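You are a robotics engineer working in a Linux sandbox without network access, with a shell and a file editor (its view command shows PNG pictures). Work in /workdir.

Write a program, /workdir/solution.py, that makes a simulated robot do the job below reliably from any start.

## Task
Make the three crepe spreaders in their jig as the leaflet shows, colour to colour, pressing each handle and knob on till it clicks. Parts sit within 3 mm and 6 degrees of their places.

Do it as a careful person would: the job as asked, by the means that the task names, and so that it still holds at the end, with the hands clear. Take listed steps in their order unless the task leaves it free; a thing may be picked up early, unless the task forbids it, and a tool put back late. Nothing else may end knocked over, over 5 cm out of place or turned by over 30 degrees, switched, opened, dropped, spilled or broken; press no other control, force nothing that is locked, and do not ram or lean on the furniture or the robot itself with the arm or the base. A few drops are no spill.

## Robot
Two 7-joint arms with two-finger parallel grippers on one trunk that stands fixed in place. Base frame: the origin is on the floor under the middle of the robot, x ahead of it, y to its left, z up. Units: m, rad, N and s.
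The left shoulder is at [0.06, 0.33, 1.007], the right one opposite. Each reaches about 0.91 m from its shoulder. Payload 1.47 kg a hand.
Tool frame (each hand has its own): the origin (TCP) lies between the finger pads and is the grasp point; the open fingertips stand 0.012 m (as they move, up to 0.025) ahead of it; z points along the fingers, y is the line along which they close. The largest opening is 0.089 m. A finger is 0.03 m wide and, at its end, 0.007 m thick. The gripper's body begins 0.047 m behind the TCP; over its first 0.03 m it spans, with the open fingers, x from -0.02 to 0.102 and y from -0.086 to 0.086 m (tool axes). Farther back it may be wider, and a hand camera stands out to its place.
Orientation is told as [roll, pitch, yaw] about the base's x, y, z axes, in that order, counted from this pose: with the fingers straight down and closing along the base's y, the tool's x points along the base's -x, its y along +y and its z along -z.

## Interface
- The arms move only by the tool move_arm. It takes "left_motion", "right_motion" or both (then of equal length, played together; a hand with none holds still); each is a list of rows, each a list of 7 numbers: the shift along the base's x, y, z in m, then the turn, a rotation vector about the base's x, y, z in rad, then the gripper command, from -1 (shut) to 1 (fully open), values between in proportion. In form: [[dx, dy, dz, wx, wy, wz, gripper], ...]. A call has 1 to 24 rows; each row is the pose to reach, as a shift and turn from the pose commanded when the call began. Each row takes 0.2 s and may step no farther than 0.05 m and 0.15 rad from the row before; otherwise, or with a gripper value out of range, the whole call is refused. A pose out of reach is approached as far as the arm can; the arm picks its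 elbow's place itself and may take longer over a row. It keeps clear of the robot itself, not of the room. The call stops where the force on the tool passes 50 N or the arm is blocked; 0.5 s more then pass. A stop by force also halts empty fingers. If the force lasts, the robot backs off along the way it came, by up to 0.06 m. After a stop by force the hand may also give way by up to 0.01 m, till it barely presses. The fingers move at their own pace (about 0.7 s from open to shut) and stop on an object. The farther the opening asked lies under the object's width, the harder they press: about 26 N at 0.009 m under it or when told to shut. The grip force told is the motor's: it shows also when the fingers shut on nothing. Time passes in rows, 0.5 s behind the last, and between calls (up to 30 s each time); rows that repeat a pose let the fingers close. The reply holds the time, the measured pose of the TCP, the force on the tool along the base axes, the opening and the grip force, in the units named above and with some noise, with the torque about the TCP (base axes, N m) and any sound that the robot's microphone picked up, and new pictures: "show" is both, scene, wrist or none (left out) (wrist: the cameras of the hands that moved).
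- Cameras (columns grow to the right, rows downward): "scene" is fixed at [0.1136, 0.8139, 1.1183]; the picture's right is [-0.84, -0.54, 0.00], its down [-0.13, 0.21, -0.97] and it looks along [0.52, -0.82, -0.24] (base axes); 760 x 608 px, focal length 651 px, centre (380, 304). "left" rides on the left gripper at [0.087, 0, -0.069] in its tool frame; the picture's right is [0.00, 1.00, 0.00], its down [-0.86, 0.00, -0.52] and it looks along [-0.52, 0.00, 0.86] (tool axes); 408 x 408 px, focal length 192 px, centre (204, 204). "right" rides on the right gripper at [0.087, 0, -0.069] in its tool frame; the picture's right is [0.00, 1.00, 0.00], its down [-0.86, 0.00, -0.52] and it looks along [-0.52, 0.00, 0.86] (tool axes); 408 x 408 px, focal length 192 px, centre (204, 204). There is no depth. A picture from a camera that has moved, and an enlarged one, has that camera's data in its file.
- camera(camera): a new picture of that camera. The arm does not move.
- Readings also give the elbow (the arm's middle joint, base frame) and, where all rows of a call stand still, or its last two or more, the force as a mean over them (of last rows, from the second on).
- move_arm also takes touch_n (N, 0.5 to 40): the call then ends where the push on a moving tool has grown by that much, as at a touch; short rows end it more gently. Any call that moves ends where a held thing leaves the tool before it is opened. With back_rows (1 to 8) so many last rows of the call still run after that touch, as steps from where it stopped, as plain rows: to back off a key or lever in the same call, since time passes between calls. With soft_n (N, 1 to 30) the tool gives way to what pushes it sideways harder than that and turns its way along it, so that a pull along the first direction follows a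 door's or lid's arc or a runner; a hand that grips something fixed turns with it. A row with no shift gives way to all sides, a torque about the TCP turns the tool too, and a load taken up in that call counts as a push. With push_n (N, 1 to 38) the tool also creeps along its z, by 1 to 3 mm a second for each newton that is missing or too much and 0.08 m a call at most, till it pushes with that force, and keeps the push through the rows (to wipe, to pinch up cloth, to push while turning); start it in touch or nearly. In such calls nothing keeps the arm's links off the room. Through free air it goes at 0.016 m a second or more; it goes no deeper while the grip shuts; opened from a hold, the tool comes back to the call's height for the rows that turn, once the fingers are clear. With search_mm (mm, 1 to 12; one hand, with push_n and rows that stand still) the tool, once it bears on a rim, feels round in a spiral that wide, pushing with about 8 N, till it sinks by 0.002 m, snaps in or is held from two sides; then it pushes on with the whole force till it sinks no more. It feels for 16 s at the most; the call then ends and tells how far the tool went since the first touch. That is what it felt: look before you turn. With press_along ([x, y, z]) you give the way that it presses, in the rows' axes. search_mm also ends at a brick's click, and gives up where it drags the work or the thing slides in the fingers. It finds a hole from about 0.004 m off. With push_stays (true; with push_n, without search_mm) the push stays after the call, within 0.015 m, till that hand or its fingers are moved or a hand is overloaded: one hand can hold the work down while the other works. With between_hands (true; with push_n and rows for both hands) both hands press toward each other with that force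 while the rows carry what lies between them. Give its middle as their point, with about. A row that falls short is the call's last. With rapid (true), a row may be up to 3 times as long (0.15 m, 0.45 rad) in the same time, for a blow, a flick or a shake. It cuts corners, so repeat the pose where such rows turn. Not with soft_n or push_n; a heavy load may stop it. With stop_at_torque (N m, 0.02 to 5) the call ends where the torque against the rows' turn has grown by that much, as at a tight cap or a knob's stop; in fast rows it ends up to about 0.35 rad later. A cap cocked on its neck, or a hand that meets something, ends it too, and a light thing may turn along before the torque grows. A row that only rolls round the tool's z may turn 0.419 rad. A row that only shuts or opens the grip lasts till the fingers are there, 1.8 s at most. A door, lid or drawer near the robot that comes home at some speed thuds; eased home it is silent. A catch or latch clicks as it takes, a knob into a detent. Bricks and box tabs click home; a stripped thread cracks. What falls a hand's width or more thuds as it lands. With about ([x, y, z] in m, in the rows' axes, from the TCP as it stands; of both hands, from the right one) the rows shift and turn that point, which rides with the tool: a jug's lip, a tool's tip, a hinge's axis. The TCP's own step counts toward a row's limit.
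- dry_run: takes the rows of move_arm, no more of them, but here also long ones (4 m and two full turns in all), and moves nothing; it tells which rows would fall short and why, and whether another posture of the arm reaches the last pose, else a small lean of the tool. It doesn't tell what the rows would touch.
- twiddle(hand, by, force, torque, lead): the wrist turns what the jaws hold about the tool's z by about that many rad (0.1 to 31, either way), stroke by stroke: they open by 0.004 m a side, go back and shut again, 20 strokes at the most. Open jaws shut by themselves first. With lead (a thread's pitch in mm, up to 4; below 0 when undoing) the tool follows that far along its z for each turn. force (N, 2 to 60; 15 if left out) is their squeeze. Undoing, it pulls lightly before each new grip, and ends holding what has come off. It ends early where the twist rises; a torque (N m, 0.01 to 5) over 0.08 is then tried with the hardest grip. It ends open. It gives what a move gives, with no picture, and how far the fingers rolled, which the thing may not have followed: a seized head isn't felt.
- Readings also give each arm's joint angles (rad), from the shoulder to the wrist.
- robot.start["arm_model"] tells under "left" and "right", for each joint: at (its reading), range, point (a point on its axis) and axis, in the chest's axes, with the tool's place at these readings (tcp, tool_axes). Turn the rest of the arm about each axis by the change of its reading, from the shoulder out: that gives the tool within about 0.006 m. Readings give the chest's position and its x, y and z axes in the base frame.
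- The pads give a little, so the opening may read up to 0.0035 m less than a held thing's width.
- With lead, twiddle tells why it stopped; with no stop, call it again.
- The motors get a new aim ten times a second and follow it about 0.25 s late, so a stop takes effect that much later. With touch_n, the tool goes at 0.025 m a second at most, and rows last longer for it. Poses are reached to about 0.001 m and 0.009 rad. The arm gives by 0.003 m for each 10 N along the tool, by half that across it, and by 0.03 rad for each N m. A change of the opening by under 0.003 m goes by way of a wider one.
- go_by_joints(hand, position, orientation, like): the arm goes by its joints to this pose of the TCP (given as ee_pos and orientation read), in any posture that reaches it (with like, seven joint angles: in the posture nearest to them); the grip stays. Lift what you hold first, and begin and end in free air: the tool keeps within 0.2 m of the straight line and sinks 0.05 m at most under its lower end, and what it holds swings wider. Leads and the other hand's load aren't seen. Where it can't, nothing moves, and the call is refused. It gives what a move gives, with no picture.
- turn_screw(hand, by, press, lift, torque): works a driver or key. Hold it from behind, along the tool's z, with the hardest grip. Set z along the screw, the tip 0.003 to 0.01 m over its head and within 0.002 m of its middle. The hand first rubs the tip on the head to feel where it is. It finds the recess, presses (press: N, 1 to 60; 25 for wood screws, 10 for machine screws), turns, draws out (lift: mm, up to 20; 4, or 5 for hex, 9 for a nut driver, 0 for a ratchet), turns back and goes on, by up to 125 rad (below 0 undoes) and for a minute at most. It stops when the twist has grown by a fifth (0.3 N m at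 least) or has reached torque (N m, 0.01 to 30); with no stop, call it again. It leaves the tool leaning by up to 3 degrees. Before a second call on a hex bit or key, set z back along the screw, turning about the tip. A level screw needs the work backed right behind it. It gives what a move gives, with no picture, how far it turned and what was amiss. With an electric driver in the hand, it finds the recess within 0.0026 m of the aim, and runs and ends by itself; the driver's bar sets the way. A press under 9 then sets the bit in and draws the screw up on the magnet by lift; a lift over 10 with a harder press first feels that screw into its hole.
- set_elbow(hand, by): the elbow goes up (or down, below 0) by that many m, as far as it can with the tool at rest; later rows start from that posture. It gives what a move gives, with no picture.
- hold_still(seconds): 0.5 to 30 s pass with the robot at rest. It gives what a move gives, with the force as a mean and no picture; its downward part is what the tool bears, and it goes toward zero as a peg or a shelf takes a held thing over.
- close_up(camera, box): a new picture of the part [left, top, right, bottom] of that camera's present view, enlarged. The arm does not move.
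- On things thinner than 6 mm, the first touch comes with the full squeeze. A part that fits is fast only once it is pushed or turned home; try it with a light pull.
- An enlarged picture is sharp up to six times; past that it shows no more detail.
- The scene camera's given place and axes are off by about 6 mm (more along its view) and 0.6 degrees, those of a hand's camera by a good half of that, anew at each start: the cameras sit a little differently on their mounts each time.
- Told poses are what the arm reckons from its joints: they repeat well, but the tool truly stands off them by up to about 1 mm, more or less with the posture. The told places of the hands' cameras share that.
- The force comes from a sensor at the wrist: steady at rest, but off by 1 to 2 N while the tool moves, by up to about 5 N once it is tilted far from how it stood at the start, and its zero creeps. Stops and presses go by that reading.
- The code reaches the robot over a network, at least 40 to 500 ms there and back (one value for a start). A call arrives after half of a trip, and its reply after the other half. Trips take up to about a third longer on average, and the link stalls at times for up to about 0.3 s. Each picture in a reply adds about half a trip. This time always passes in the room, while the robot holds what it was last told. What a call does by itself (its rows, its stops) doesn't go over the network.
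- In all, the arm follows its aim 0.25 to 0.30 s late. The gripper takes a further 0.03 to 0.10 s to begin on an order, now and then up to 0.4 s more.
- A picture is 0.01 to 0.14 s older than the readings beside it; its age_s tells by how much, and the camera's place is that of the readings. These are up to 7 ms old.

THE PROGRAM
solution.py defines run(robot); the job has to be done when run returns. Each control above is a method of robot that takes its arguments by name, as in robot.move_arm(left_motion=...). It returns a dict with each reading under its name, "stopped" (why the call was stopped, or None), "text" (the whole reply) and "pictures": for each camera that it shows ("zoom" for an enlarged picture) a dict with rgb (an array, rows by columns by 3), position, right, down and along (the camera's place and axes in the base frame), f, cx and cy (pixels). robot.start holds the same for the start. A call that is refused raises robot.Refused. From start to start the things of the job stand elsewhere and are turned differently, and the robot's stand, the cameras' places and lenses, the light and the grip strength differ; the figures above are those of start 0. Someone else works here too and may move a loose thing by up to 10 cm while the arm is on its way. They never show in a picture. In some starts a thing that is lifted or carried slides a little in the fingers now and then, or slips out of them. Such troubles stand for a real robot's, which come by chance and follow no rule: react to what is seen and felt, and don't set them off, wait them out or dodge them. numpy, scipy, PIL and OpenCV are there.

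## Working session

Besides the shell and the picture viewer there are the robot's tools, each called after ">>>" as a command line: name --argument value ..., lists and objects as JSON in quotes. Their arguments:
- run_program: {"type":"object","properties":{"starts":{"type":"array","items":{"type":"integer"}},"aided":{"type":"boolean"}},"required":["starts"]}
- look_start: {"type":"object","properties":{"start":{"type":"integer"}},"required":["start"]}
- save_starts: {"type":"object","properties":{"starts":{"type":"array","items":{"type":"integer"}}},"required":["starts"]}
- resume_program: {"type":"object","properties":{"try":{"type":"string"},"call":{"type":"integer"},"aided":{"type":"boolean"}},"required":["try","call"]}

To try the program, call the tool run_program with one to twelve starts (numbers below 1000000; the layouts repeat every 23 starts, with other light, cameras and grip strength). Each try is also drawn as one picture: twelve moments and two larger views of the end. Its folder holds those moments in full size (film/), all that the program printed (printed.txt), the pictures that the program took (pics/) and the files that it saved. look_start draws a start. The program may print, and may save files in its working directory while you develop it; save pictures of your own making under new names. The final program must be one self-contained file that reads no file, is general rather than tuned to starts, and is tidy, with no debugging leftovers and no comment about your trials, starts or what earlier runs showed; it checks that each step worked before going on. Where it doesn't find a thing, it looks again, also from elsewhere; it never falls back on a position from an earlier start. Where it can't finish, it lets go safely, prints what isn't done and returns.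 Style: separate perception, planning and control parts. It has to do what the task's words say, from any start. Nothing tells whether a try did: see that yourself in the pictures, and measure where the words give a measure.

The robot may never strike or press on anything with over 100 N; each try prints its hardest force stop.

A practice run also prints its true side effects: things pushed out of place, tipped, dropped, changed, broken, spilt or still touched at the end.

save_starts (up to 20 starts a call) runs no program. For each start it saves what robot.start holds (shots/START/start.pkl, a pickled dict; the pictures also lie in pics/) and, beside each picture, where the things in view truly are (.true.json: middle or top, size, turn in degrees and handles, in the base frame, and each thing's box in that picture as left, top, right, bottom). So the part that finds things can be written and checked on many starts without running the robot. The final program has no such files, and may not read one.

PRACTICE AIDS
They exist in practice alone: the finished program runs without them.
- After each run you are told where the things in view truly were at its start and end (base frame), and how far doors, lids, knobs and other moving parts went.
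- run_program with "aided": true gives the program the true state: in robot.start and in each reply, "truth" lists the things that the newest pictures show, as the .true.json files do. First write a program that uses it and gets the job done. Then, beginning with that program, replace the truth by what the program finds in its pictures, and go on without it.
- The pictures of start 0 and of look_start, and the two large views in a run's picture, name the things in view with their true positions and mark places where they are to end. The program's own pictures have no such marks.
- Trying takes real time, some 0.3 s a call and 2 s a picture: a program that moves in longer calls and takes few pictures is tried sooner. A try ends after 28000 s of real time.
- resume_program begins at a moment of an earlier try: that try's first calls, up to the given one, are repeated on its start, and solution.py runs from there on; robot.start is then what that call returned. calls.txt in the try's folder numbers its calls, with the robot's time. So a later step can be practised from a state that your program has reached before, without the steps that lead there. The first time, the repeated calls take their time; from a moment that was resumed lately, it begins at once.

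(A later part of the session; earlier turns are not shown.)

```bash
cd /workdir; ls; wc -l src/*.py; cat build.sh; cat src/a_head.py src/b_shapes.py
```

```text
build.sh
dev
pics
runs
shots
solution.py
src
start0
  123 src/a_head.py
  262 src/b_shapes.py
  400 src/c_percept.py
  417 src/d_plan.py
  114 src/e_hand.py
  394 src/f_job.py
   90 src/z_dev.py
 1800 total
#!/bin/bash
cd /workdir
if [ "$1" = final ]; then cat src/[a-y]_*.py > solution.py; else cat src/[a-z]_*.py $1 > solution.py; fi
python3 -m py_compile solution.py && rm -rf __pycache__ && wc -l solution.py
"""Assemble three crepe spreaders in their jig: first the bars, then the handles, then the knobs.

Parts of the program:
  shapes      what the things look like and how much room they take
  perception  finds the things in the hand cameras' pictures and fits their outlines
  planning    chooses grasps and clear paths with a model of the arms
  control     moves the hands, and checks every step by sight, force and sound

Poses are 4 x 4 matrices in the base frame. Units: m, rad, N.
"""
import re
from collections import namedtuple
from contextlib import suppress
from itertools import islice, product

import cv2
import numpy as np
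from scipy.optimize import least_squares
from scipy.spatial.transform import Rotation

# ======================================================================================
# Geometry
# ======================================================================================

X, Y, Z = np.eye(3)


def turn(vector):
    """Rotation matrix of a rotation vector."""
    return cv2.Rodrigues(np.asarray(vector, float))[0]


def turn_vector(matrix):
    return Rotation.from_matrix(matrix).as_rotvec()


def pose(position=(0, 0, 0), rotation=None):
    result = np.eye(4)
    result[:3, 3] = position
    if rotation is not None:
        result[:3, :3] = rotation
    return result


def inverse(frame):
    return pose(-frame[:3, 3] @ frame[:3, :3], frame[:3, :3].T)


def carry(frame, points):
    """Points given in a frame, told in that frame's parent."""
    return np.asarray(points) @ frame[:3, :3].T + frame[:3, 3]


def shifted(frame, shift):
    return pose(frame[:3, 3] + shift, frame[:3, :3])


def unit(vectors):
    return vectors / (np.linalg.norm(vectors, axis=-1, keepdims=True) + 1e-12)


def wrap(angle):
    return (angle + np.pi) % (2 * np.pi) - np.pi


def heading_of(vector):
    return np.arctan2(vector[1], vector[0])


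def angle_between(a, b):
    return float(np.arccos(np.clip(unit(a) @ unit(b), -1, 1)))


def shortest_turn(a, b):
    """The smallest rotation that takes direction a to direction b."""
    return turn(unit(np.cross(a, b)) * angle_between(a, b))


def ramp(value, low, high):
    return np.clip((value - low) / (high - low), 0, 1)


class Boxes:
    """A set of turned boxes, each a frame and three half sizes."""

    def __init__(self, boxes):
        boxes = list(boxes)
        frames = np.array([frame for frame, _ in boxes]).reshape(-1, 4, 4)
        self.half = np.array([half for _, half in boxes]).reshape(-1, 3)
        self.axes = frames[:, :3, :3].transpose(1, 0, 2).reshape(3, -1)
        self.offset = np.einsum('bi,bij->bj', frames[:, :3, 3], frames[:, :3, :3])

    def local(self, points):
        return (points @ self.axes).reshape(len(points), -1, 3) - self.offset

    def distance(self, points):
        """Signed distance of each point from the nearest box."""
        if not len(self.half):
            return np.ones(len(points))
        over = np.abs(self.local(points)) - self.half
        outside = np.sqrt(np.square(np.maximum(over, 0)).sum(-1))
        return (outside + np.minimum(over.max(-1), 0)).min(1)

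    def hide(self, eye, points):
        """Whether a box lies between the eye and each point."""
        if not len(self.half) or not len(points):
            return np.zeros(len(points), bool)
        start = self.local(eye[None])
        way = self.local(points + 0.002 * unit(eye - points)) - start + 1e-12
        a, b = (-self.half - start) / way, (self.half - start) / way
        enter, leave = np.minimum(a, b).max(-1), np.maximum(a, b).min(-1)
        return ((enter < leave) & (enter < 1) & (leave > 0)).any(1)


def box(low, high):
    low, high = np.minimum(low, high), np.maximum(low, high)
    return pose((low + high) / 2), (high - low) / 2


def placed(frame, boxes):
    return [(frame @ inner, half) for inner, half in boxes]


# ======================================================================================
# Shapes
#
# A part's z points up when it is assembled, and its origin is where it meets the part
# below: the middle of a bar's top, a handle's lower shoulder, a knob's base.
# ======================================================================================

RED, GREEN, BLUE, WOOD, DARK = range(5)
COLOURS = {RED: 'red', GREEN: 'green', BLUE: 'blue'}

TABLE = 0.74
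BENCH_HALF = (0.4, 0.6)
BOARD = 0.012
BOARD_HALF = (0.115, 0.135)
CRADLE_TOP = 0.026
SLOT = {RED: 0.085, GREEN: 0.0, BLUE: -0.085}
STAND_HALF = (0.08, 0.03)
STAND_TOP = 0.022
LEAFLET_WIDTH, LEAFLET_HEIGHT, LEAFLET_LEAN = 0.427, 0.295, 0.43

BAR_WIDTH, BAR_HEIGHT = 0.022, 0.020
BAR_LENGTH = {RED: 0.12, GREEN: 0.15, BLUE: 0.18}
HOLE_RADIUS = {RED: 0.0041, GREEN: 0.0051, BLUE: 0.0061}
DOT_RADIUS, DOT_INSET = 0.0055, 0.014

HANDLE_LENGTH = {RED: 0.12, GREEN: 0.14, BLUE: 0.16}
HANDLE_RADIUS = {RED: 0.0065, GREEN: 0.0075, BLUE: 0.0085}
TENON, PEG = 0.012, 0.010
BAND = (0.034, 0.018)

KNOB_PROFILE = ((0.0, 0.0094), (0.003, 0.0115), (0.009, 0.013), (0.019, 0.013),
                (0.024, 0.0114), (0.0275, 0.0079), (0.029, 0.0036))
KNOB_RADIUS, KNOB_HEIGHT, KNOB_MIDDLE = 0.013, 0.029, 0.0145

FULL_OPENING = 0.0888
CAMERA_MOUNT = np.array([0.087, 0, -0.069])

Ring = namedtuple('Ring', 'points tangent inward facing paint')


class Shape:
    """What is known of a thing before it is seen, in its own frame.

    pieces   convex point sets with their paint; together they give the outline
    rings    painted or drilled circles on the surface
    band     (low z, high z, paint) of a stretch of the outline with another paint
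    anchors  (point, paint): the middles of its patches of colour
    probes   (x, y, z, radius, paint): points for a quick test of a guessed pose
    boxes    the room it takes as an obstacle
    balls    (x, y, z, radius): the room it takes when it is carried
    """

    def __init__(self, pieces=(), rings=(), band=None, anchors=(), probes=(), boxes=(), balls=()):
        self.pieces, self.rings, self.band = list(pieces), list(rings), band
        self.anchors = [(np.array(point, float), paint) for point, paint in anchors]
        self.probes = np.array(probes, float).reshape(-1, 5)
        self.boxes = list(boxes)
        self.balls = np.array(balls, float).reshape(-1, 4)


def spokes(count):
    angles = np.arange(count) * 2 * np.pi / count
    return np.column_stack([np.cos(angles), np.sin(angles), np.zeros(count)])


def lathe(profile):
    return np.vstack([spokes(48) * radius + Z * z for z, radius in profile])


def flat_ring(centre, radius, paint, facing=Z):
    out = spokes(24)
    return Ring(out * radius + centre, np.cross(Z, out), -out, np.tile(facing, (24, 1)), paint)


def round_ring(z, radius, inward, paint):
    out = spokes(48)
    return Ring(out * radius + Z * z, np.cross(Z, out), np.tile(inward, (48, 1)), out, paint)


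def bar_shape(colour):
    half = np.array([BAR_LENGTH[colour], BAR_WIDTH, BAR_HEIGHT]) / 2
    middle, edge = -Z * half[2], 0.002
    ball = unit(np.array([d for d in product((0, 1, 2), repeat=3) if any(d)], float))
    body = np.vstack([(half - edge + edge * ball) * signs for signs in product((-1, 1), repeat=3)])
    dots = [X * side * (half[0] - DOT_INSET) for side in (-1, 1)]
    spine = np.linspace(0.014, half[0] - 0.026, 4)
    return Shape(
        pieces=[(body + middle, WOOD)],
        rings=[flat_ring(dot, DOT_RADIUS, colour) for dot in dots]
        + [flat_ring(-0.0015 * Z, HOLE_RADIUS[colour], DARK)],
        anchors=[(dots[1], colour)],
        probes=[(*dot, 0, colour) for dot in dots for _ in range(4)]
        + [(side * x, 0, -0.006, 0.012, WOOD) for x in spine for side in (-1, 1)],
        boxes=[(pose(middle), half)],
        balls=[(x, y, z, 0.005) for x in np.linspace(0.004 - half[0], half[0] - 0.004, 19)
               for y in (-0.0065, 0.0065) for z in (-0.015, -0.005)])


def handle_shape(colour):
    length, radius = HANDLE_LENGTH[colour], HANDLE_RADIUS[colour]
    tenon, peg = radius - 0.0027, radius - 0.0035
    low, high = length - BAND[0], length - BAND[1]
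    spine = [*np.linspace(0.005, low - 0.008, 10), length - 0.011, length - 0.005]
    return Shape(
        pieces=[(lathe([(0, radius), (length, radius)]), WOOD),
                (lathe([(-TENON, tenon - 0.001), (0.0015 - TENON, tenon), (0, tenon)]), WOOD),
                (lathe([(length, peg), (length + PEG - 0.0015, peg), (length + PEG, peg - 0.001)]), WOOD)],
        rings=[round_ring(low, radius, Z, colour), round_ring(high, radius, -Z, colour)],
        band=(low, high, colour),
        anchors=[(Z * (low + high) / 2, colour)],
        probes=[(0, 0, z, radius, WOOD) for z in spine]
        + [(0, 0, z, 0, colour) for z in np.linspace(low + 0.004, high - 0.004, 3)],
        boxes=[box((-radius, -radius, -TENON), (radius, radius, length + PEG))],
        balls=[(0, 0, z, radius) for z in np.linspace(radius, length + PEG - radius, 16)]
        + [(0, 0, tenon - TENON, tenon)])


def knob_shape(colour):
    return Shape(
        pieces=[(lathe(KNOB_PROFILE), colour)],
        anchors=[(Z * KNOB_MIDDLE, colour)],
        probes=[(*(0.008 * spoke + Z * KNOB_MIDDLE), 0, colour) for spoke in spokes(8)],
        boxes=[box((-0.012, -0.012, 0), (0.012, 0.012, KNOB_HEIGHT))],
        balls=[(0, 0, z, KNOB_RADIUS) for z in (KNOB_RADIUS, KNOB_HEIGHT - KNOB_RADIUS)])


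def jig_shape():
    """A board with a U-shaped cradle for each end of each bar; origin on the table, x along the bars."""
    pieces, anchors, probes = [], [], []
    boxes = [box((-BOARD_HALF[0], -BOARD_HALF[1], 0), (*BOARD_HALF, BOARD))]
    width, side_wall, end_wall, depth, chamfer = 0.0187, 0.007, 0.0087, 0.0293, 0.0025

    def section(wall):
        return [(0, BOARD), (0, CRADLE_TOP), (wall - chamfer, CRADLE_TOP),
                (wall, CRADLE_TOP - chamfer), (wall, BOARD)]

    for colour, end in product(COLOURS, (-1, 1)):
        x, y = BAR_LENGTH[colour] / 2 + 0.0093, SLOT[colour]
        walls = [[(end * (x - d), y + side * width, z) for side in (-1, 1) for d, z in section(end_wall)]]
        walls += [[(end * (x - e), y + side * (width - d), z)
                   for e in (end_wall, depth) for d, z in section(side_wall)] for side in (-1, 1)]
        for wall in map(np.array, walls):
            pieces.append((wall, colour))
            boxes.append(box(wall.min(0), wall.max(0)))
            probes.append((*wall.mean(0), 0, colour))
        anchors.append(((end * (x - 0.012), y, 0.021), colour))
    return Shape(pieces=pieces, anchors=anchors, probes=probes, boxes=boxes)


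def leaflet_shape():
    """A card that leans back along x; origin in the middle of its lower edge."""
    face = pose(rotation=turn(Y * LEAFLET_LEAN))
    card = box((-0.002, -LEAFLET_WIDTH / 2, 0), (0.03, LEAFLET_WIDTH / 2, LEAFLET_HEIGHT))
    foot = box((0.02, -LEAFLET_WIDTH / 2, 0), (0.16, LEAFLET_WIDTH / 2, 0.03))
    return Shape(boxes=placed(face, [card]) + [foot])


def stand_shape():
    return Shape(boxes=[box((-STAND_HALF[0], -STAND_HALF[1], 0), (*STAND_HALF, STAND_TOP))])


def fingertip(opening):
    """How far the fingertips stand ahead of the TCP."""
    return float(np.interp(opening, (0, 0.022, 0.044, 0.066, 0.089), (0.0245, 0.0245, 0.023, 0.019, 0.012)))


def gripper_boxes(opening):
    """The parts of a gripper that its own camera sees, in the tool frame."""
    inner, tip = opening / 2 - 0.0007, fingertip(opening)
    boxes = [box((-0.026, -0.052, -0.09), (0.029, 0.052, -0.046))]
    for side in (-1, 1):
        boxes.append(box((-0.016, side * inner, tip - 0.04), (0.016, side * (inner + 0.013), tip + 0.001)))
        boxes.append(box((-0.013, side * (inner + 0.002), -0.05), (0.013, side * (inner + 0.05), tip - 0.034)))
    return boxes


def gripper_balls(opening):
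    """Balls that fill a gripper, in the tool frame: those of the fingers, and all others."""
    inner, tip = opening / 2, fingertip(opening)
    knuckle = 0.052 + 0.42 * opening
    fingers, body = [], []
    for side in (-1, 1):
        fingers += [(x, side * (inner + 0.0035), tip - z, 0.0035)
                    for x in np.linspace(-0.0115, 0.0115, 5) for z in (0.0035, 0.01, 0.018, 0.027, 0.036)]
        fingers += [(x, side * (inner + 0.008), tip - z, 0.005) for x in (-0.004, 0.004) for z in (0.012, 0.022, 0.032)]
        body += [(0, side * y, z, 0.01) for y, z in np.linspace(
            (inner + 0.012, tip - 0.043), (knuckle - 0.01, tip - 0.072), 4)]
    body += [(0, y, -0.07, 0.026) for y in (-0.028, -0.01, 0.01, 0.028)]
    body += [(x, y, -0.057, 0.011) for x in (-0.015, 0.015) for y in (-0.04, -0.02, 0, 0.02, 0.04)]
    body += [(0, y, z, 0.036) for y in (-0.016, 0.016) for z in (-0.095, -0.125)]
    body += [(0, 0, -0.165, 0.045), (0, 0.045, -0.165, 0.014), (0, -0.045, -0.165, 0.014), (0, 0, -0.205, 0.046)]
    body += [(-0.05, y, z, 0.016) for y in (-0.009, 0.009) for z in (-0.09, -0.11)]
    body += [(0.092, 0, -0.08, 0.023), (0.07, 0, -0.098, 0.01), (0.05, 0, -0.112, 0.01)]
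    return np.array(fingers), np.array(body)


class Thing:
    """A thing on the table, and where it was last seen (None if that isn't known)."""

    def __init__(self, kind, shape, colour=None):
        self.kind, self.shape, self.colour = kind, shape, colour
        self.pose = None
        self.last_seen = np.array([0.6, 0.0, TABLE])
        self.fitted = self.clicked = False

    def __str__(self):
        return self.kind if self.colour is None else f'{COLOURS[self.colour]} {self.kind}'

    @property
    def middle(self):
        """The middle of the thing in its own frame."""
        return self.shape.boxes[0][0][:3, 3]

    @property
    def width(self):
        return {'bar': BAR_WIDTH, 'handle': 2 * HANDLE_RADIUS[self.colour], 'knob': 2 * KNOB_RADIUS}[self.kind]

    def apart(self, a, b):
        """How far the thing's ends move between two poses, not counting turns that leave it the same."""
        half = self.shape.boxes[0][1]
        ends = self.middle + np.outer((-1, 1), np.eye(3)[half.argmax()] * half.max())
        orders = (ends, ends[::-1]) if self.kind == 'bar' else (ends,)
        moved = min(np.linalg.norm(carry(a, ends) - carry(b, order), axis=1).max() for order in orders)
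        return max(moved, np.linalg.norm(a[:3, 2] - b[:3, 2]) * half.min())


class World:
    def __init__(self):
        self.jig = Thing('jig', jig_shape())
        self.leaflet = Thing('leaflet', leaflet_shape())
        self.stand = Thing('stand', stand_shape())
        self.bars = {c: Thing('bar', bar_shape(c), c) for c in COLOURS}
        self.handles = {c: Thing('handle', handle_shape(c), c) for c in COLOURS}
        self.knobs = {c: Thing('knob', knob_shape(c), c) for c in COLOURS}
        self.parts = [*self.bars.values(), *self.handles.values(), *self.knobs.values()]

    def boxes(self, without=()):
        return [item for thing in (self.jig, self.leaflet, self.stand, *self.parts)
                if thing.pose is not None and thing not in without
                for item in placed(thing.pose, thing.shape.boxes)]

    def bench(self):
        """The low and high corners of the bench's top; the jig is screwed to its middle."""
        middle = self.jig.pose[:2, 3]
        return middle - BENCH_HALF, middle + BENCH_HALF

    def walls(self):
        """The walls along the bench's right and far sides."""
        (_, right), (far, _) = self.bench()
        return [box((-1, right - 1, 0), (2, right, 2)), box((far, -2, 0), (far + 1, 2, 2))]

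    def base_of(self, part):
        """The thing that a part is fitted to."""
        return {'bar': self.jig, 'handle': self.bars[part.colour], 'knob': self.handles[part.colour]}[part.kind]

    def seat(self, part):
        """Where a part belongs, given where the thing below it is."""
        offset = {'bar': (0, SLOT[part.colour], BOARD + BAR_HEIGHT), 'handle': (0, 0, 0),
                  'knob': (0, 0, HANDLE_LENGTH[part.colour])}[part.kind]
        return self.base_of(part).pose @ pose(offset)
```

```bash
cd /workdir; cat src/c_percept.py
```

```text
# ======================================================================================
# Perception
# ======================================================================================

Edges = namedtuple('Edges', 'view points normals pixels found paint scale')
Fit = namedtuple('Fit', 'pose support painted count spread')

# Spreads (three shifts, three turns) that hold a fit near its first guess.
RESTING = (0.02, 0.02, 0.0005, 0.003, 0.003, 0.3)
STANDING = (0.02, 0.02, 0.0005, 0.01, 0.01, 0.3)
LOOSE = (0.02, 0.02, 0.01, 0.3, 0.3, 0.3)
SETTLED = (0.003, 0.003, 0.0005, 0.003, 0.003, 0.02)
HELD = (0.002, 0.001, 0.002, 0.008, 0.03, 0.008)

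COARSE = (0.007, 0.004, 0.002, 0.001)
FINE = (0.003, 0.0015, 0.001)


def chroma(rgb):
    """How red, green and blue a colour is, whatever its brightness; then how wooden."""
    r, g, b = np.moveaxis(np.log(rgb + 8.0), -1, 0)
    red = r - g - 0.7 * np.maximum(g - b, 0) - np.maximum(b - g, 0)
    wood = ramp(r - b, 0.08, 0.25) * ramp(r - g, -0.08, 0.0) * (1 - ramp(red, 0.25, 0.45))
    return np.stack([red, g - np.maximum(r, b), b - np.maximum(r, g), wood], -1).astype(np.float32)


FAINT = np.array([0.10, 0.05, -0.12])
VIVID = np.array([0.45, 0.32, 0.20])


def sample(image, pixels):
    """Values of an image at pixel positions, given as an array of n x m x 2."""
    pixels = np.clip(pixels, -5, 5000).astype(np.float32)
    return np.concatenate([cv2.remap(image, pixels[k:k + 30000], None, cv2.INTER_LINEAR,
                                     borderMode=cv2.BORDER_REPLICATE) for k in range(0, len(pixels), 30000)])


class Lens:
    """How a hand's camera truly sits on its mount: a shift and a turn in the camera's axes."""

    def __init__(self):
        self.error = np.zeros(6)


class View:
    """A picture from a hand's camera, with the pose and opening of that hand."""

    def __init__(self, picture, lens, tool, opening):
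        self.rgb = np.asarray(picture['rgb'], np.float32)
        self.size = np.array(self.rgb.shape[1::-1])
        axes = np.column_stack([picture['right'], picture['down'], picture['along']])
        self.told = pose(picture['position'], turn(turn_vector(axes)))
        self.focal = picture['f']
        self.centre = np.array([picture['cx'], picture['cy']]) - 0.5
        self.lens, self.tool = lens, tool
        self.gripper = placed(tool, gripper_boxes(opening))
        self.soft = cv2.GaussianBlur(self.rgb, (0, 0), 0.7)
        self.chroma = chroma(self.soft)

    @property
    def pose(self):
        return self.told @ pose(self.lens.error[:3], turn(self.lens.error[3:]))

    def project(self, points):
        """Pixels and depths of points."""
        local = carry(inverse(self.pose), points)
        depth = np.maximum(local[..., 2], 0.005)
        return local[..., :2] / depth[..., None] * self.focal + self.centre, depth

    def rays(self, pixels):
        flat = (np.asarray(pixels, float) - self.centre) / self.focal
        return unit(np.concatenate([flat, np.ones_like(flat[..., :1])], -1)) @ self.pose[:3, :3].T

    def within(self, pixels, border=2):
        return ((pixels >= border) & (pixels <= self.size - 1 - border)).all(-1)

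    def sees(self, points, boxes):
        pixels, depth = self.project(points)
        return self.within(pixels) & (depth > 0.02) & ~Boxes(self.gripper + boxes).hide(self.pose[:3, 3], points)

    def patches(self, paint):
        """Middles of the patches of one colour: vivid ones, and faint spots on wood."""
        level = self.chroma[..., paint]
        wooden = cv2.blur(self.chroma[..., WOOD], (9, 9)) > 0.35
        spots = (level > FAINT[paint]) & (level - cv2.blur(level, (11, 11)) > 0.12) & wooden
        found = []
        for mask, least in ((level > VIVID[paint], 6), (spots, 3)):
            _, _, stats, middles = cv2.connectedComponentsWithStats(mask.astype(np.uint8))
            for k in 1 + np.argsort(-stats[1:, 4])[:25]:
                if stats[k, 4] >= least and all(np.hypot(*(middles[k] - other)) > 2 for other in found):
                    found.append(middles[k])
        return np.array(found).reshape(-1, 2)


# ---- Fitting a shape's outline to the pictures ---------------------------------------

def outline(shape, at, view):
    """Points of the shape's rim and rings in a view: outward picture normals, paint, and which are rim."""
    hulls = []
    for corners, paint in shape.pieces:
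        pixels, depth = view.project(carry(at, corners))
        order = cv2.convexHull(pixels.astype(np.float32), returnPoints=False)[:, 0]
        a, b = order, np.roll(order, -1)
        side = pixels[b] - pixels[a]
        normal = unit(side[:, ::-1] * (1, -1))
        normal *= np.sign(np.sum(normal * (pixels[a] - pixels[a].mean(0))))
        ends = np.cumsum(np.linalg.norm(side, axis=1)) + 1e-9
        count = int(np.clip(ends[-1] / 3, 18, 160))
        marks = (np.arange(count) + 0.5) * ends[-1] / count
        k = np.searchsorted(ends, marks)
        share = 1 - (ends[k] - marks) / (np.linalg.norm(side[k], axis=1) + 1e-9)
        share = share * depth[a[k]] / (share * depth[a[k]] + (1 - share) * depth[b[k]])
        points = corners[a[k]] + share[:, None] * (corners[b[k]] - corners[a[k]])
        hulls.append((points, normal[k], np.full(count, paint), normal, np.sum(normal * pixels[a], 1)))
    points, normals, paints = (np.concatenate([hull[k] for hull in hulls]) for k in range(3))
    beyond = view.project(carry(at, points))[0] + 1.5 * normals
    free = ~np.any([(beyond @ normal.T < limit).all(1) for *_, normal, limit in hulls], 0)
    if shape.band:
        paints[(points[:, 2] > shape.band[0]) & (points[:, 2] < shape.band[1])] = shape.band[2]
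    groups = [(points[free], normals[free], paints[free], free[free])]
    eye = carry(inverse(at), view.pose[:3, 3])
    for ring in shape.rings:
        here, along, inside = (view.project(carry(at, ring.points + 1e-4 * way))[0]
                               for way in (0, ring.tangent, ring.inward))
        normal = unit((along - here)[:, ::-1] * (1, -1))
        normal *= -np.sign(np.sum(normal * (inside - here), 1))[:, None]
        shown = np.sum(unit(eye - ring.points) * ring.facing, 1) > 0.25
        groups.append((ring.points[shown], normal[shown], np.full(shown.sum(), ring.paint), ~shown[shown]))
    return tuple(np.concatenate(column) for column in zip(*groups))


def trace(shape, at, view, reach, blockers):
    """Look across the expected outline, as far as reach, for the edges in the picture."""
    points, normals, paint, on_rim = outline(shape, at, view)
    pixels, depth = view.project(carry(at, points))
    shown = view.within(pixels, 4) & (depth > 0.02) & ~blockers.hide(view.pose[:3, 3], carry(at, points))
    if not shown.any():
        return None
    points, normals, paint, pixels = points[shown], normals[shown], paint[shown], pixels[shown]
    scale = view.focal / depth[shown]
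    span = np.clip(reach * scale, 1.5, 40)
    steps = np.arange(-np.ceil(span.max()) - 3, np.ceil(span.max()) + 3.1, 0.5)
    line = pixels[:, None] + steps[None, :, None] * normals[:, None]
    aside = (normals[:, ::-1] * (0.8, -0.8))[:, None]
    colours = sum(sample(view.rgb, line + k * aside) for k in (-1, 0, 1)) / 3
    slope = np.zeros(colours.shape[:2])
    slope[:, 1:-1] = np.linalg.norm(colours[:, 2:] - colours[:, :-2], axis=-1)
    inner, outer, offsets = colours[:, :-8], colours[:, 8:], steps[4:-4]
    rows, column = np.arange(len(points)), np.minimum(paint, WOOD)
    level_in, level_out = chroma(inner)[rows, :, column], chroma(outer)[rows, :, column]
    light_in, light_out = inner.sum(-1) + 30, outer.sum(-1) + 30
    contrast = np.abs(inner - outer).sum(-1) / (light_in + light_out)
    faint = FAINT[np.minimum(paint, BLUE)][:, None]
    gate = np.select(
        [paint[:, None] == WOOD, paint[:, None] == DARK],
        [level_in * ramp(contrast, 0.025, 0.07), ramp(light_out / light_in, 1.1, 1.4)],
        ramp(level_in - level_out, 0.08, 0.25) * ramp(level_in, faint - 0.1, faint + 0.1))
    glare = ramp(inner.min(-1), 130, 180) * ramp(light_in / light_out, 1.1, 1.3)
    gate = np.maximum(gate, glare * on_rim[shown, None])
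    near = np.exp(-0.7 * (offsets / span[:, None]) ** 2) * (np.abs(offsets) <= span[:, None])
    peak = (slope[:, 4:-4] >= slope[:, 3:-5]) & (slope[:, 4:-4] >= slope[:, 5:-3])
    merit = np.sqrt(slope[:, 4:-4]) * gate * near * peak * (gate > 0.4)
    best = merit.argmax(1)
    window = best[:, None] + np.arange(2, 7)
    weights = slope[rows[:, None], window] ** 3 + 1e-9
    offset = (steps[window] * weights).sum(1) / weights.sum(1)
    return Edges(view, points, normals, pixels + offset[:, None] * normals, merit[rows, best] > 0.8, paint, scale)


def misfit(edges, at):
    """How many pixels each outline point lies outside the edge that was found for it."""
    return np.sum((edges.view.project(carry(at, edges.points))[0] - edges.pixels) * edges.normals, 1)


def fit(shape, guess, views, spread, boxes=(), reaches=COARSE, axes=np.eye(3), pivot=(0, 0, 0)):
    """The pose near a guess at which the shape's outline lies best on the pictures' edges.

    spread tells how far the pivot may shift along, and the shape turn about, the given axes.
    """
    blockers = [Boxes(view.gripper + list(boxes)) for view in views]
    basis = np.kron(np.eye(2), axes)
    stiffness = basis @ np.diag(1 / np.square(spread)) @ basis.T
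    at = guess.copy()
    for reach in reaches:
        traced = [trace(shape, at, view, reach, hidden) for view, hidden in zip(views, blockers)]
        traced = [edges for edges in traced if edges]
        if not traced:
            return Fit(guess, 0.0, 0.0, 0, np.array(spread))
        for _ in range(3):
            centre = carry(at, pivot)
            strayed = np.r_[centre - carry(guess, pivot), turn_vector(at[:3, :3] @ guess[:3, :3].T)]
            hessian, pull = stiffness.copy(), stiffness @ strayed
            for edges in traced:
                camera, points = edges.view.pose, carry(at, edges.points)
                local = carry(inverse(camera), points)
                slant = -np.sum(edges.normals * local[:, :2], 1) / local[:, 2]
                push = np.column_stack([edges.normals, slant]) @ camera[:3, :3].T * edges.scale[:, None]
                jacobian = np.hstack([push, np.cross(points - centre, push)])
                error = misfit(edges, at)
                noise = 0.8 + 0.0003 * edges.scale
                weight = edges.found / noise ** 2 / (1 + (error / (0.3 + 0.25 * reach * edges.scale)) ** 2)
                hessian += jacobian.T @ (jacobian * weight[:, None])
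                pull += jacobian.T @ (weight * error)
            step = -np.linalg.solve(hessian, pull)
            at = pose(centre + step[:3], turn(step[3:])) @ pose(-centre) @ at
    good = np.concatenate([e.found & (np.abs(misfit(e, at)) < 0.6 + 0.0005 * e.scale) for e in traced])
    painted = np.concatenate([e.paint < WOOD for e in traced])
    doubt = np.sqrt(np.diag(basis.T @ np.linalg.inv(hessian) @ basis))
    return Fit(at, good.mean(), good[painted].sum() / (painted.sum() + 2), int(good.sum()), doubt)


def calibrate(lens, views, jig, boxes):
    """Find how a camera sits on its mount from several views of the jig; gives the jig's pose."""
    at = jig.pose
    for reach in (0.008, 0.004, 0.002, 0.001):
        traced = [trace(jig.shape, at, view, reach, Boxes(view.gripper + boxes)) for view in views]
        traced = [edges for edges in traced if edges]

        def errors(values, start=at):
            lens.error = values[:6]
            moved = start @ pose((*values[6:8], 0), turn(Z * values[8]))
            prior = values / np.repeat((0.004, 0.008, 0.05), 3)
            return np.concatenate([(misfit(e, moved) / e.scale)[e.found] / 0.001 for e in traced] + [prior])

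        values = least_squares(errors, np.r_[lens.error, 0, 0, 0], loss='soft_l1', f_scale=0.3, x_scale=0.001).x
        lens.error = values[:6]
        at = at @ pose((*values[6:8], 0), turn(Z * values[8]))
    return at


# ---- Finding things ------------------------------------------------------------------

def likeness(shape, poses, view):
    """A quick score, 0 to 1, for each of many poses: do the probes fall on the right paint?"""
    probes, paint = shape.probes, shape.probes[:, 4].astype(int)
    points = np.einsum('nij,kj->nki', poses[:, :3, :3], probes[:, :3]) + poses[:, None, :3, 3]
    pixels, depth = view.project(points)
    level = sample(view.chroma, pixels)[:, np.arange(len(paint)), paint]
    column = np.minimum(paint, BLUE)
    score = np.where(paint == WOOD, level, ramp(level, FAINT[column] - 0.1, VIVID[column]))
    rod = probes[:, 3] > 0
    if rod.any():
        along = unit(pixels[:, rod][:, -1] - pixels[:, rod][:, 0])
        across = (along[:, ::-1] * (1, -1))[:, None]
        radius = (probes[rod, 3] * view.focal / depth[:, rod])[..., None]
        contrast = 0
        for side in (-1, 1):
            inner, outer = (sample(view.soft, pixels[:, rod] + side * across * reach)
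                            for reach in (0.55 * radius, 1.3 * radius + 1))
            contrast += ramp(np.abs(inner - outer).sum(-1) / (inner + outer + 20).sum(-1), 0.02, 0.15)
        score[:, rod] *= 0.3 + 0.35 * contrast
    return np.where(view.within(pixels), score, 0.2).mean(1)


def distinct(poses, scores, points, apart, count):
    """The best poses that put the given points at clearly different places."""
    places = np.einsum('nij,kj->nki', poses[:, :3, :3], points) + poses[:, None, :3, 3]
    scores, chosen = scores.copy(), []
    while len(chosen) < count and scores.max() > 0.3:
        k = scores.argmax()
        chosen.append(poses[k])
        scores[np.linalg.norm(places - places[k], axis=-1).max(1) < apart] = 0
    return chosen


def guesses(shape, view, attitudes, boxes, count):
    """Likely poses that put one of the shape's anchors on a patch of its colour.

    attitudes are poses with the rotations and heights to try.
    """
    eye, blockers, poses = view.pose[:3, 3], Boxes(view.gripper + boxes), []
    rays = {paint: view.rays(view.patches(paint)) for paint in {paint for _, paint in shape.anchors}}
    for anchor, paint in shape.anchors:
        offset = attitudes[:, :3, :3] @ anchor
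        drop = attitudes[:, 2, 3] + offset[:, 2] - eye[2]
        for ray in rays[paint]:
            if ray[2] > -0.2 or drop.max() > -0.02:
                continue
            spots = eye + ray * (drop / ray[2])[:, None]
            if not blockers.hide(eye, spots[[drop.argmax()]] - 0.008 * ray)[0]:
                moved = attitudes.copy()
                moved[:, :3, 3] = spots - offset
                poses.append(moved)
    if not poses:
        return []
    poses = np.concatenate(poses)
    return distinct(poses, likeness(shape, poses, view), shape.probes[:, :3], 0.012, count)


def convincing(found):
    return found is not None and found.support > 0.55 and found.painted > 0.55 and found.count >= 12


def merit(found):
    return (found.support + found.painted) * found.count / (found.count + 10)


def search(thing, views, attitudes, spread, boxes, count=4):
    """The best fit of a thing anywhere in the views, or None."""
    fits = [fit(thing.shape, guess, [view], spread, boxes, pivot=thing.middle)
            for view in views for guess in guesses(thing.shape, view, attitudes, boxes, count)]
    fits = sorted(filter(convincing, fits), key=merit, reverse=True)[:4]
    if len(views) > 1:
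        fits = [fit(thing.shape, found.pose, views, spread, boxes, pivot=thing.middle) for found in fits]
    return max(filter(convincing, fits), key=merit, default=None)


def headings(count, attitude):
    return np.array([pose(rotation=turn(Z * 2 * np.pi * k / count)) @ attitude for k in range(count)])


def find_upright(thing, views, world):
    """Find a thing the right way up, on the table or in the stand."""
    height, count, spread = {
        'jig': (0, 120, RESTING), 'bar': (BAR_HEIGHT, 180, RESTING),
        'handle': (STAND_TOP, 1, STANDING), 'knob': (0, 1, RESTING)}[thing.kind]
    return search(thing, views, headings(count, pose(Z * (TABLE + height))), spread, world.boxes(without=[thing]))


def fallen_attitudes(part):
    """Rotations and heights in which a dropped part may lie: on the table, the board or other parts."""
    if part.kind == 'handle':
        leans = [turn(Y * (np.pi / 2 - rise)) for rise in (-0.3, -0.15, 0, 0.15, 0.3, 0.5, 0.8, 1.1, 1.35, 1.57)]
    elif part.kind == 'bar':
        leans = [turn(Y * rise) @ turn(X * roll) for rise in (-0.16, 0, 0.16) for roll in (0, -1.57, 1.57)]
    else:
        leans = [np.eye(3), turn(Y * np.pi / 2)]
    attitudes = []
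    for lean, height in product(leans, (0, BOARD, 0.028)):
        lowest = (part.shape.balls[:, :3] @ lean[2] - part.shape.balls[:, 3]).min()
        attitudes.append(headings(8 if part.kind == 'knob' else 90, pose(Z * (TABLE + height - lowest), lean)))
    return np.concatenate(attitudes)


def find_anyhow(part, views, world):
    """Find a part however it lies."""
    return search(part, views, fallen_attitudes(part), LOOSE, world.boxes(without=[part]), count=6)


def find_held(part, views, guess, boxes):
    """A part between the fingers: where it is expected, or slid and pivoted between the pads."""
    tool, half = views[0].tool, part.shape.boxes[0][1]
    pad = carry(tool, 0.012 * Z)

    def fit_from(start):
        return fit(part.shape, start, views, HELD, boxes, axes=tool[:3, :3], pivot=carry(inverse(start), pad))

    along = guess[:3, half.argmax()]
    across = np.cross(along, tool[:3, 1])
    poses = np.array([pose(pad, turn(tool[:3, 1] * angle)) @ shifted(guess, along * slide + across * aside - pad)
                      for angle, slide, aside in product(np.arange(-1.2, 1.21, 0.06),
                                                         np.arange(-1, 1.01, 0.05) * half.max(), (-0.008, 0, 0.008))])
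    others = distinct(poses, likeness(part.shape, poses, views[0]), part.shape.probes[:, :3], 0.008, 3)
    unmoved = fit_from(guess)
    moved = max(map(fit_from, others), key=merit, default=unmoved)
    best = moved if merit(moved) > merit(unmoved) + 0.12 else unmoved
    return best if convincing(best) else None


def find_again(thing, views, world, spread):
    """A thing close to where it is thought to be, or None. A fitted part needn't show its colour."""
    found = fit(thing.shape, thing.pose, views, spread, world.boxes(without=[thing]), pivot=thing.middle)
    return found if convincing(found) or (thing.fitted and found.support > 0.7 and found.count >= 12) else None


def stand_under(handles):
    """The pose of the stand in which these handles make a row."""
    feet = sorted((handle.pose[:2, 3] for handle in handles), key=lambda foot: foot[1])
    return pose((*np.mean(feet, 0), TABLE), turn(Z * heading_of(feet[-1] - feet[0])))


def find_leaflet(views):
    """The leaflet's pose from its pale edges against the table, or None."""
    up, half = turn(Y * LEAFLET_LEAN) @ Z, LEAFLET_WIDTH / 2
    inner = [Y * y + 0.008 * up for y in np.linspace(0.01 - half, half - 0.01, 14)]
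    outer = [Y * y - 0.01 * X for y in np.linspace(0.01 - half, half - 0.01, 14)]
    for side, height in product((-1, 1), (0.01, 0.03, 0.05, 0.07)):
        inner.append(Y * side * (half - 0.008) + height * up)
        outer.append(Y * side * (half + 0.01) + height * up)

    def score(x, y, yaw):
        places = np.stack(np.meshgrid(x, y, [TABLE]), -1).reshape(-1, 1, 3)
        total, seen = 0, 3
        for view in views:
            a, b = (view.project(places + np.array(points) @ turn(Z * yaw).T)[0] for points in (inner, outer))
            paper, table = np.log(sample(view.soft, a) + 8), np.log(sample(view.soft, b) + 8)
            pale = 1 - ramp(np.ptp(paper, axis=-1), 0.3, 0.45)
            shown = view.within(a) & view.within(b)
            total = total + (shown * pale * np.clip(paper[..., 0] - table[..., 0], -0.1, 0.4) / 0.4).sum(1)
            seen = seen + shown.sum(1)
        k = np.argmax(total / seen)
        return (total / seen)[k], *places[k, 0, :2], yaw

    _, x, y, yaw = max(score(np.arange(0.68, 1.0, 0.008), np.arange(-0.5, 0.65, 0.015), yaw)
                       for yaw in np.arange(-0.45, 0.46, 0.045))
    near = np.arange(-0.016, 0.017, 0.002)
    best, x, y, yaw = max(score(x + near, y + near, yaw + more) for more in np.arange(-0.04, 0.041, 0.01))
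    return pose((x, y, TABLE), turn(Z * yaw)) if best > 0.5 else None
```

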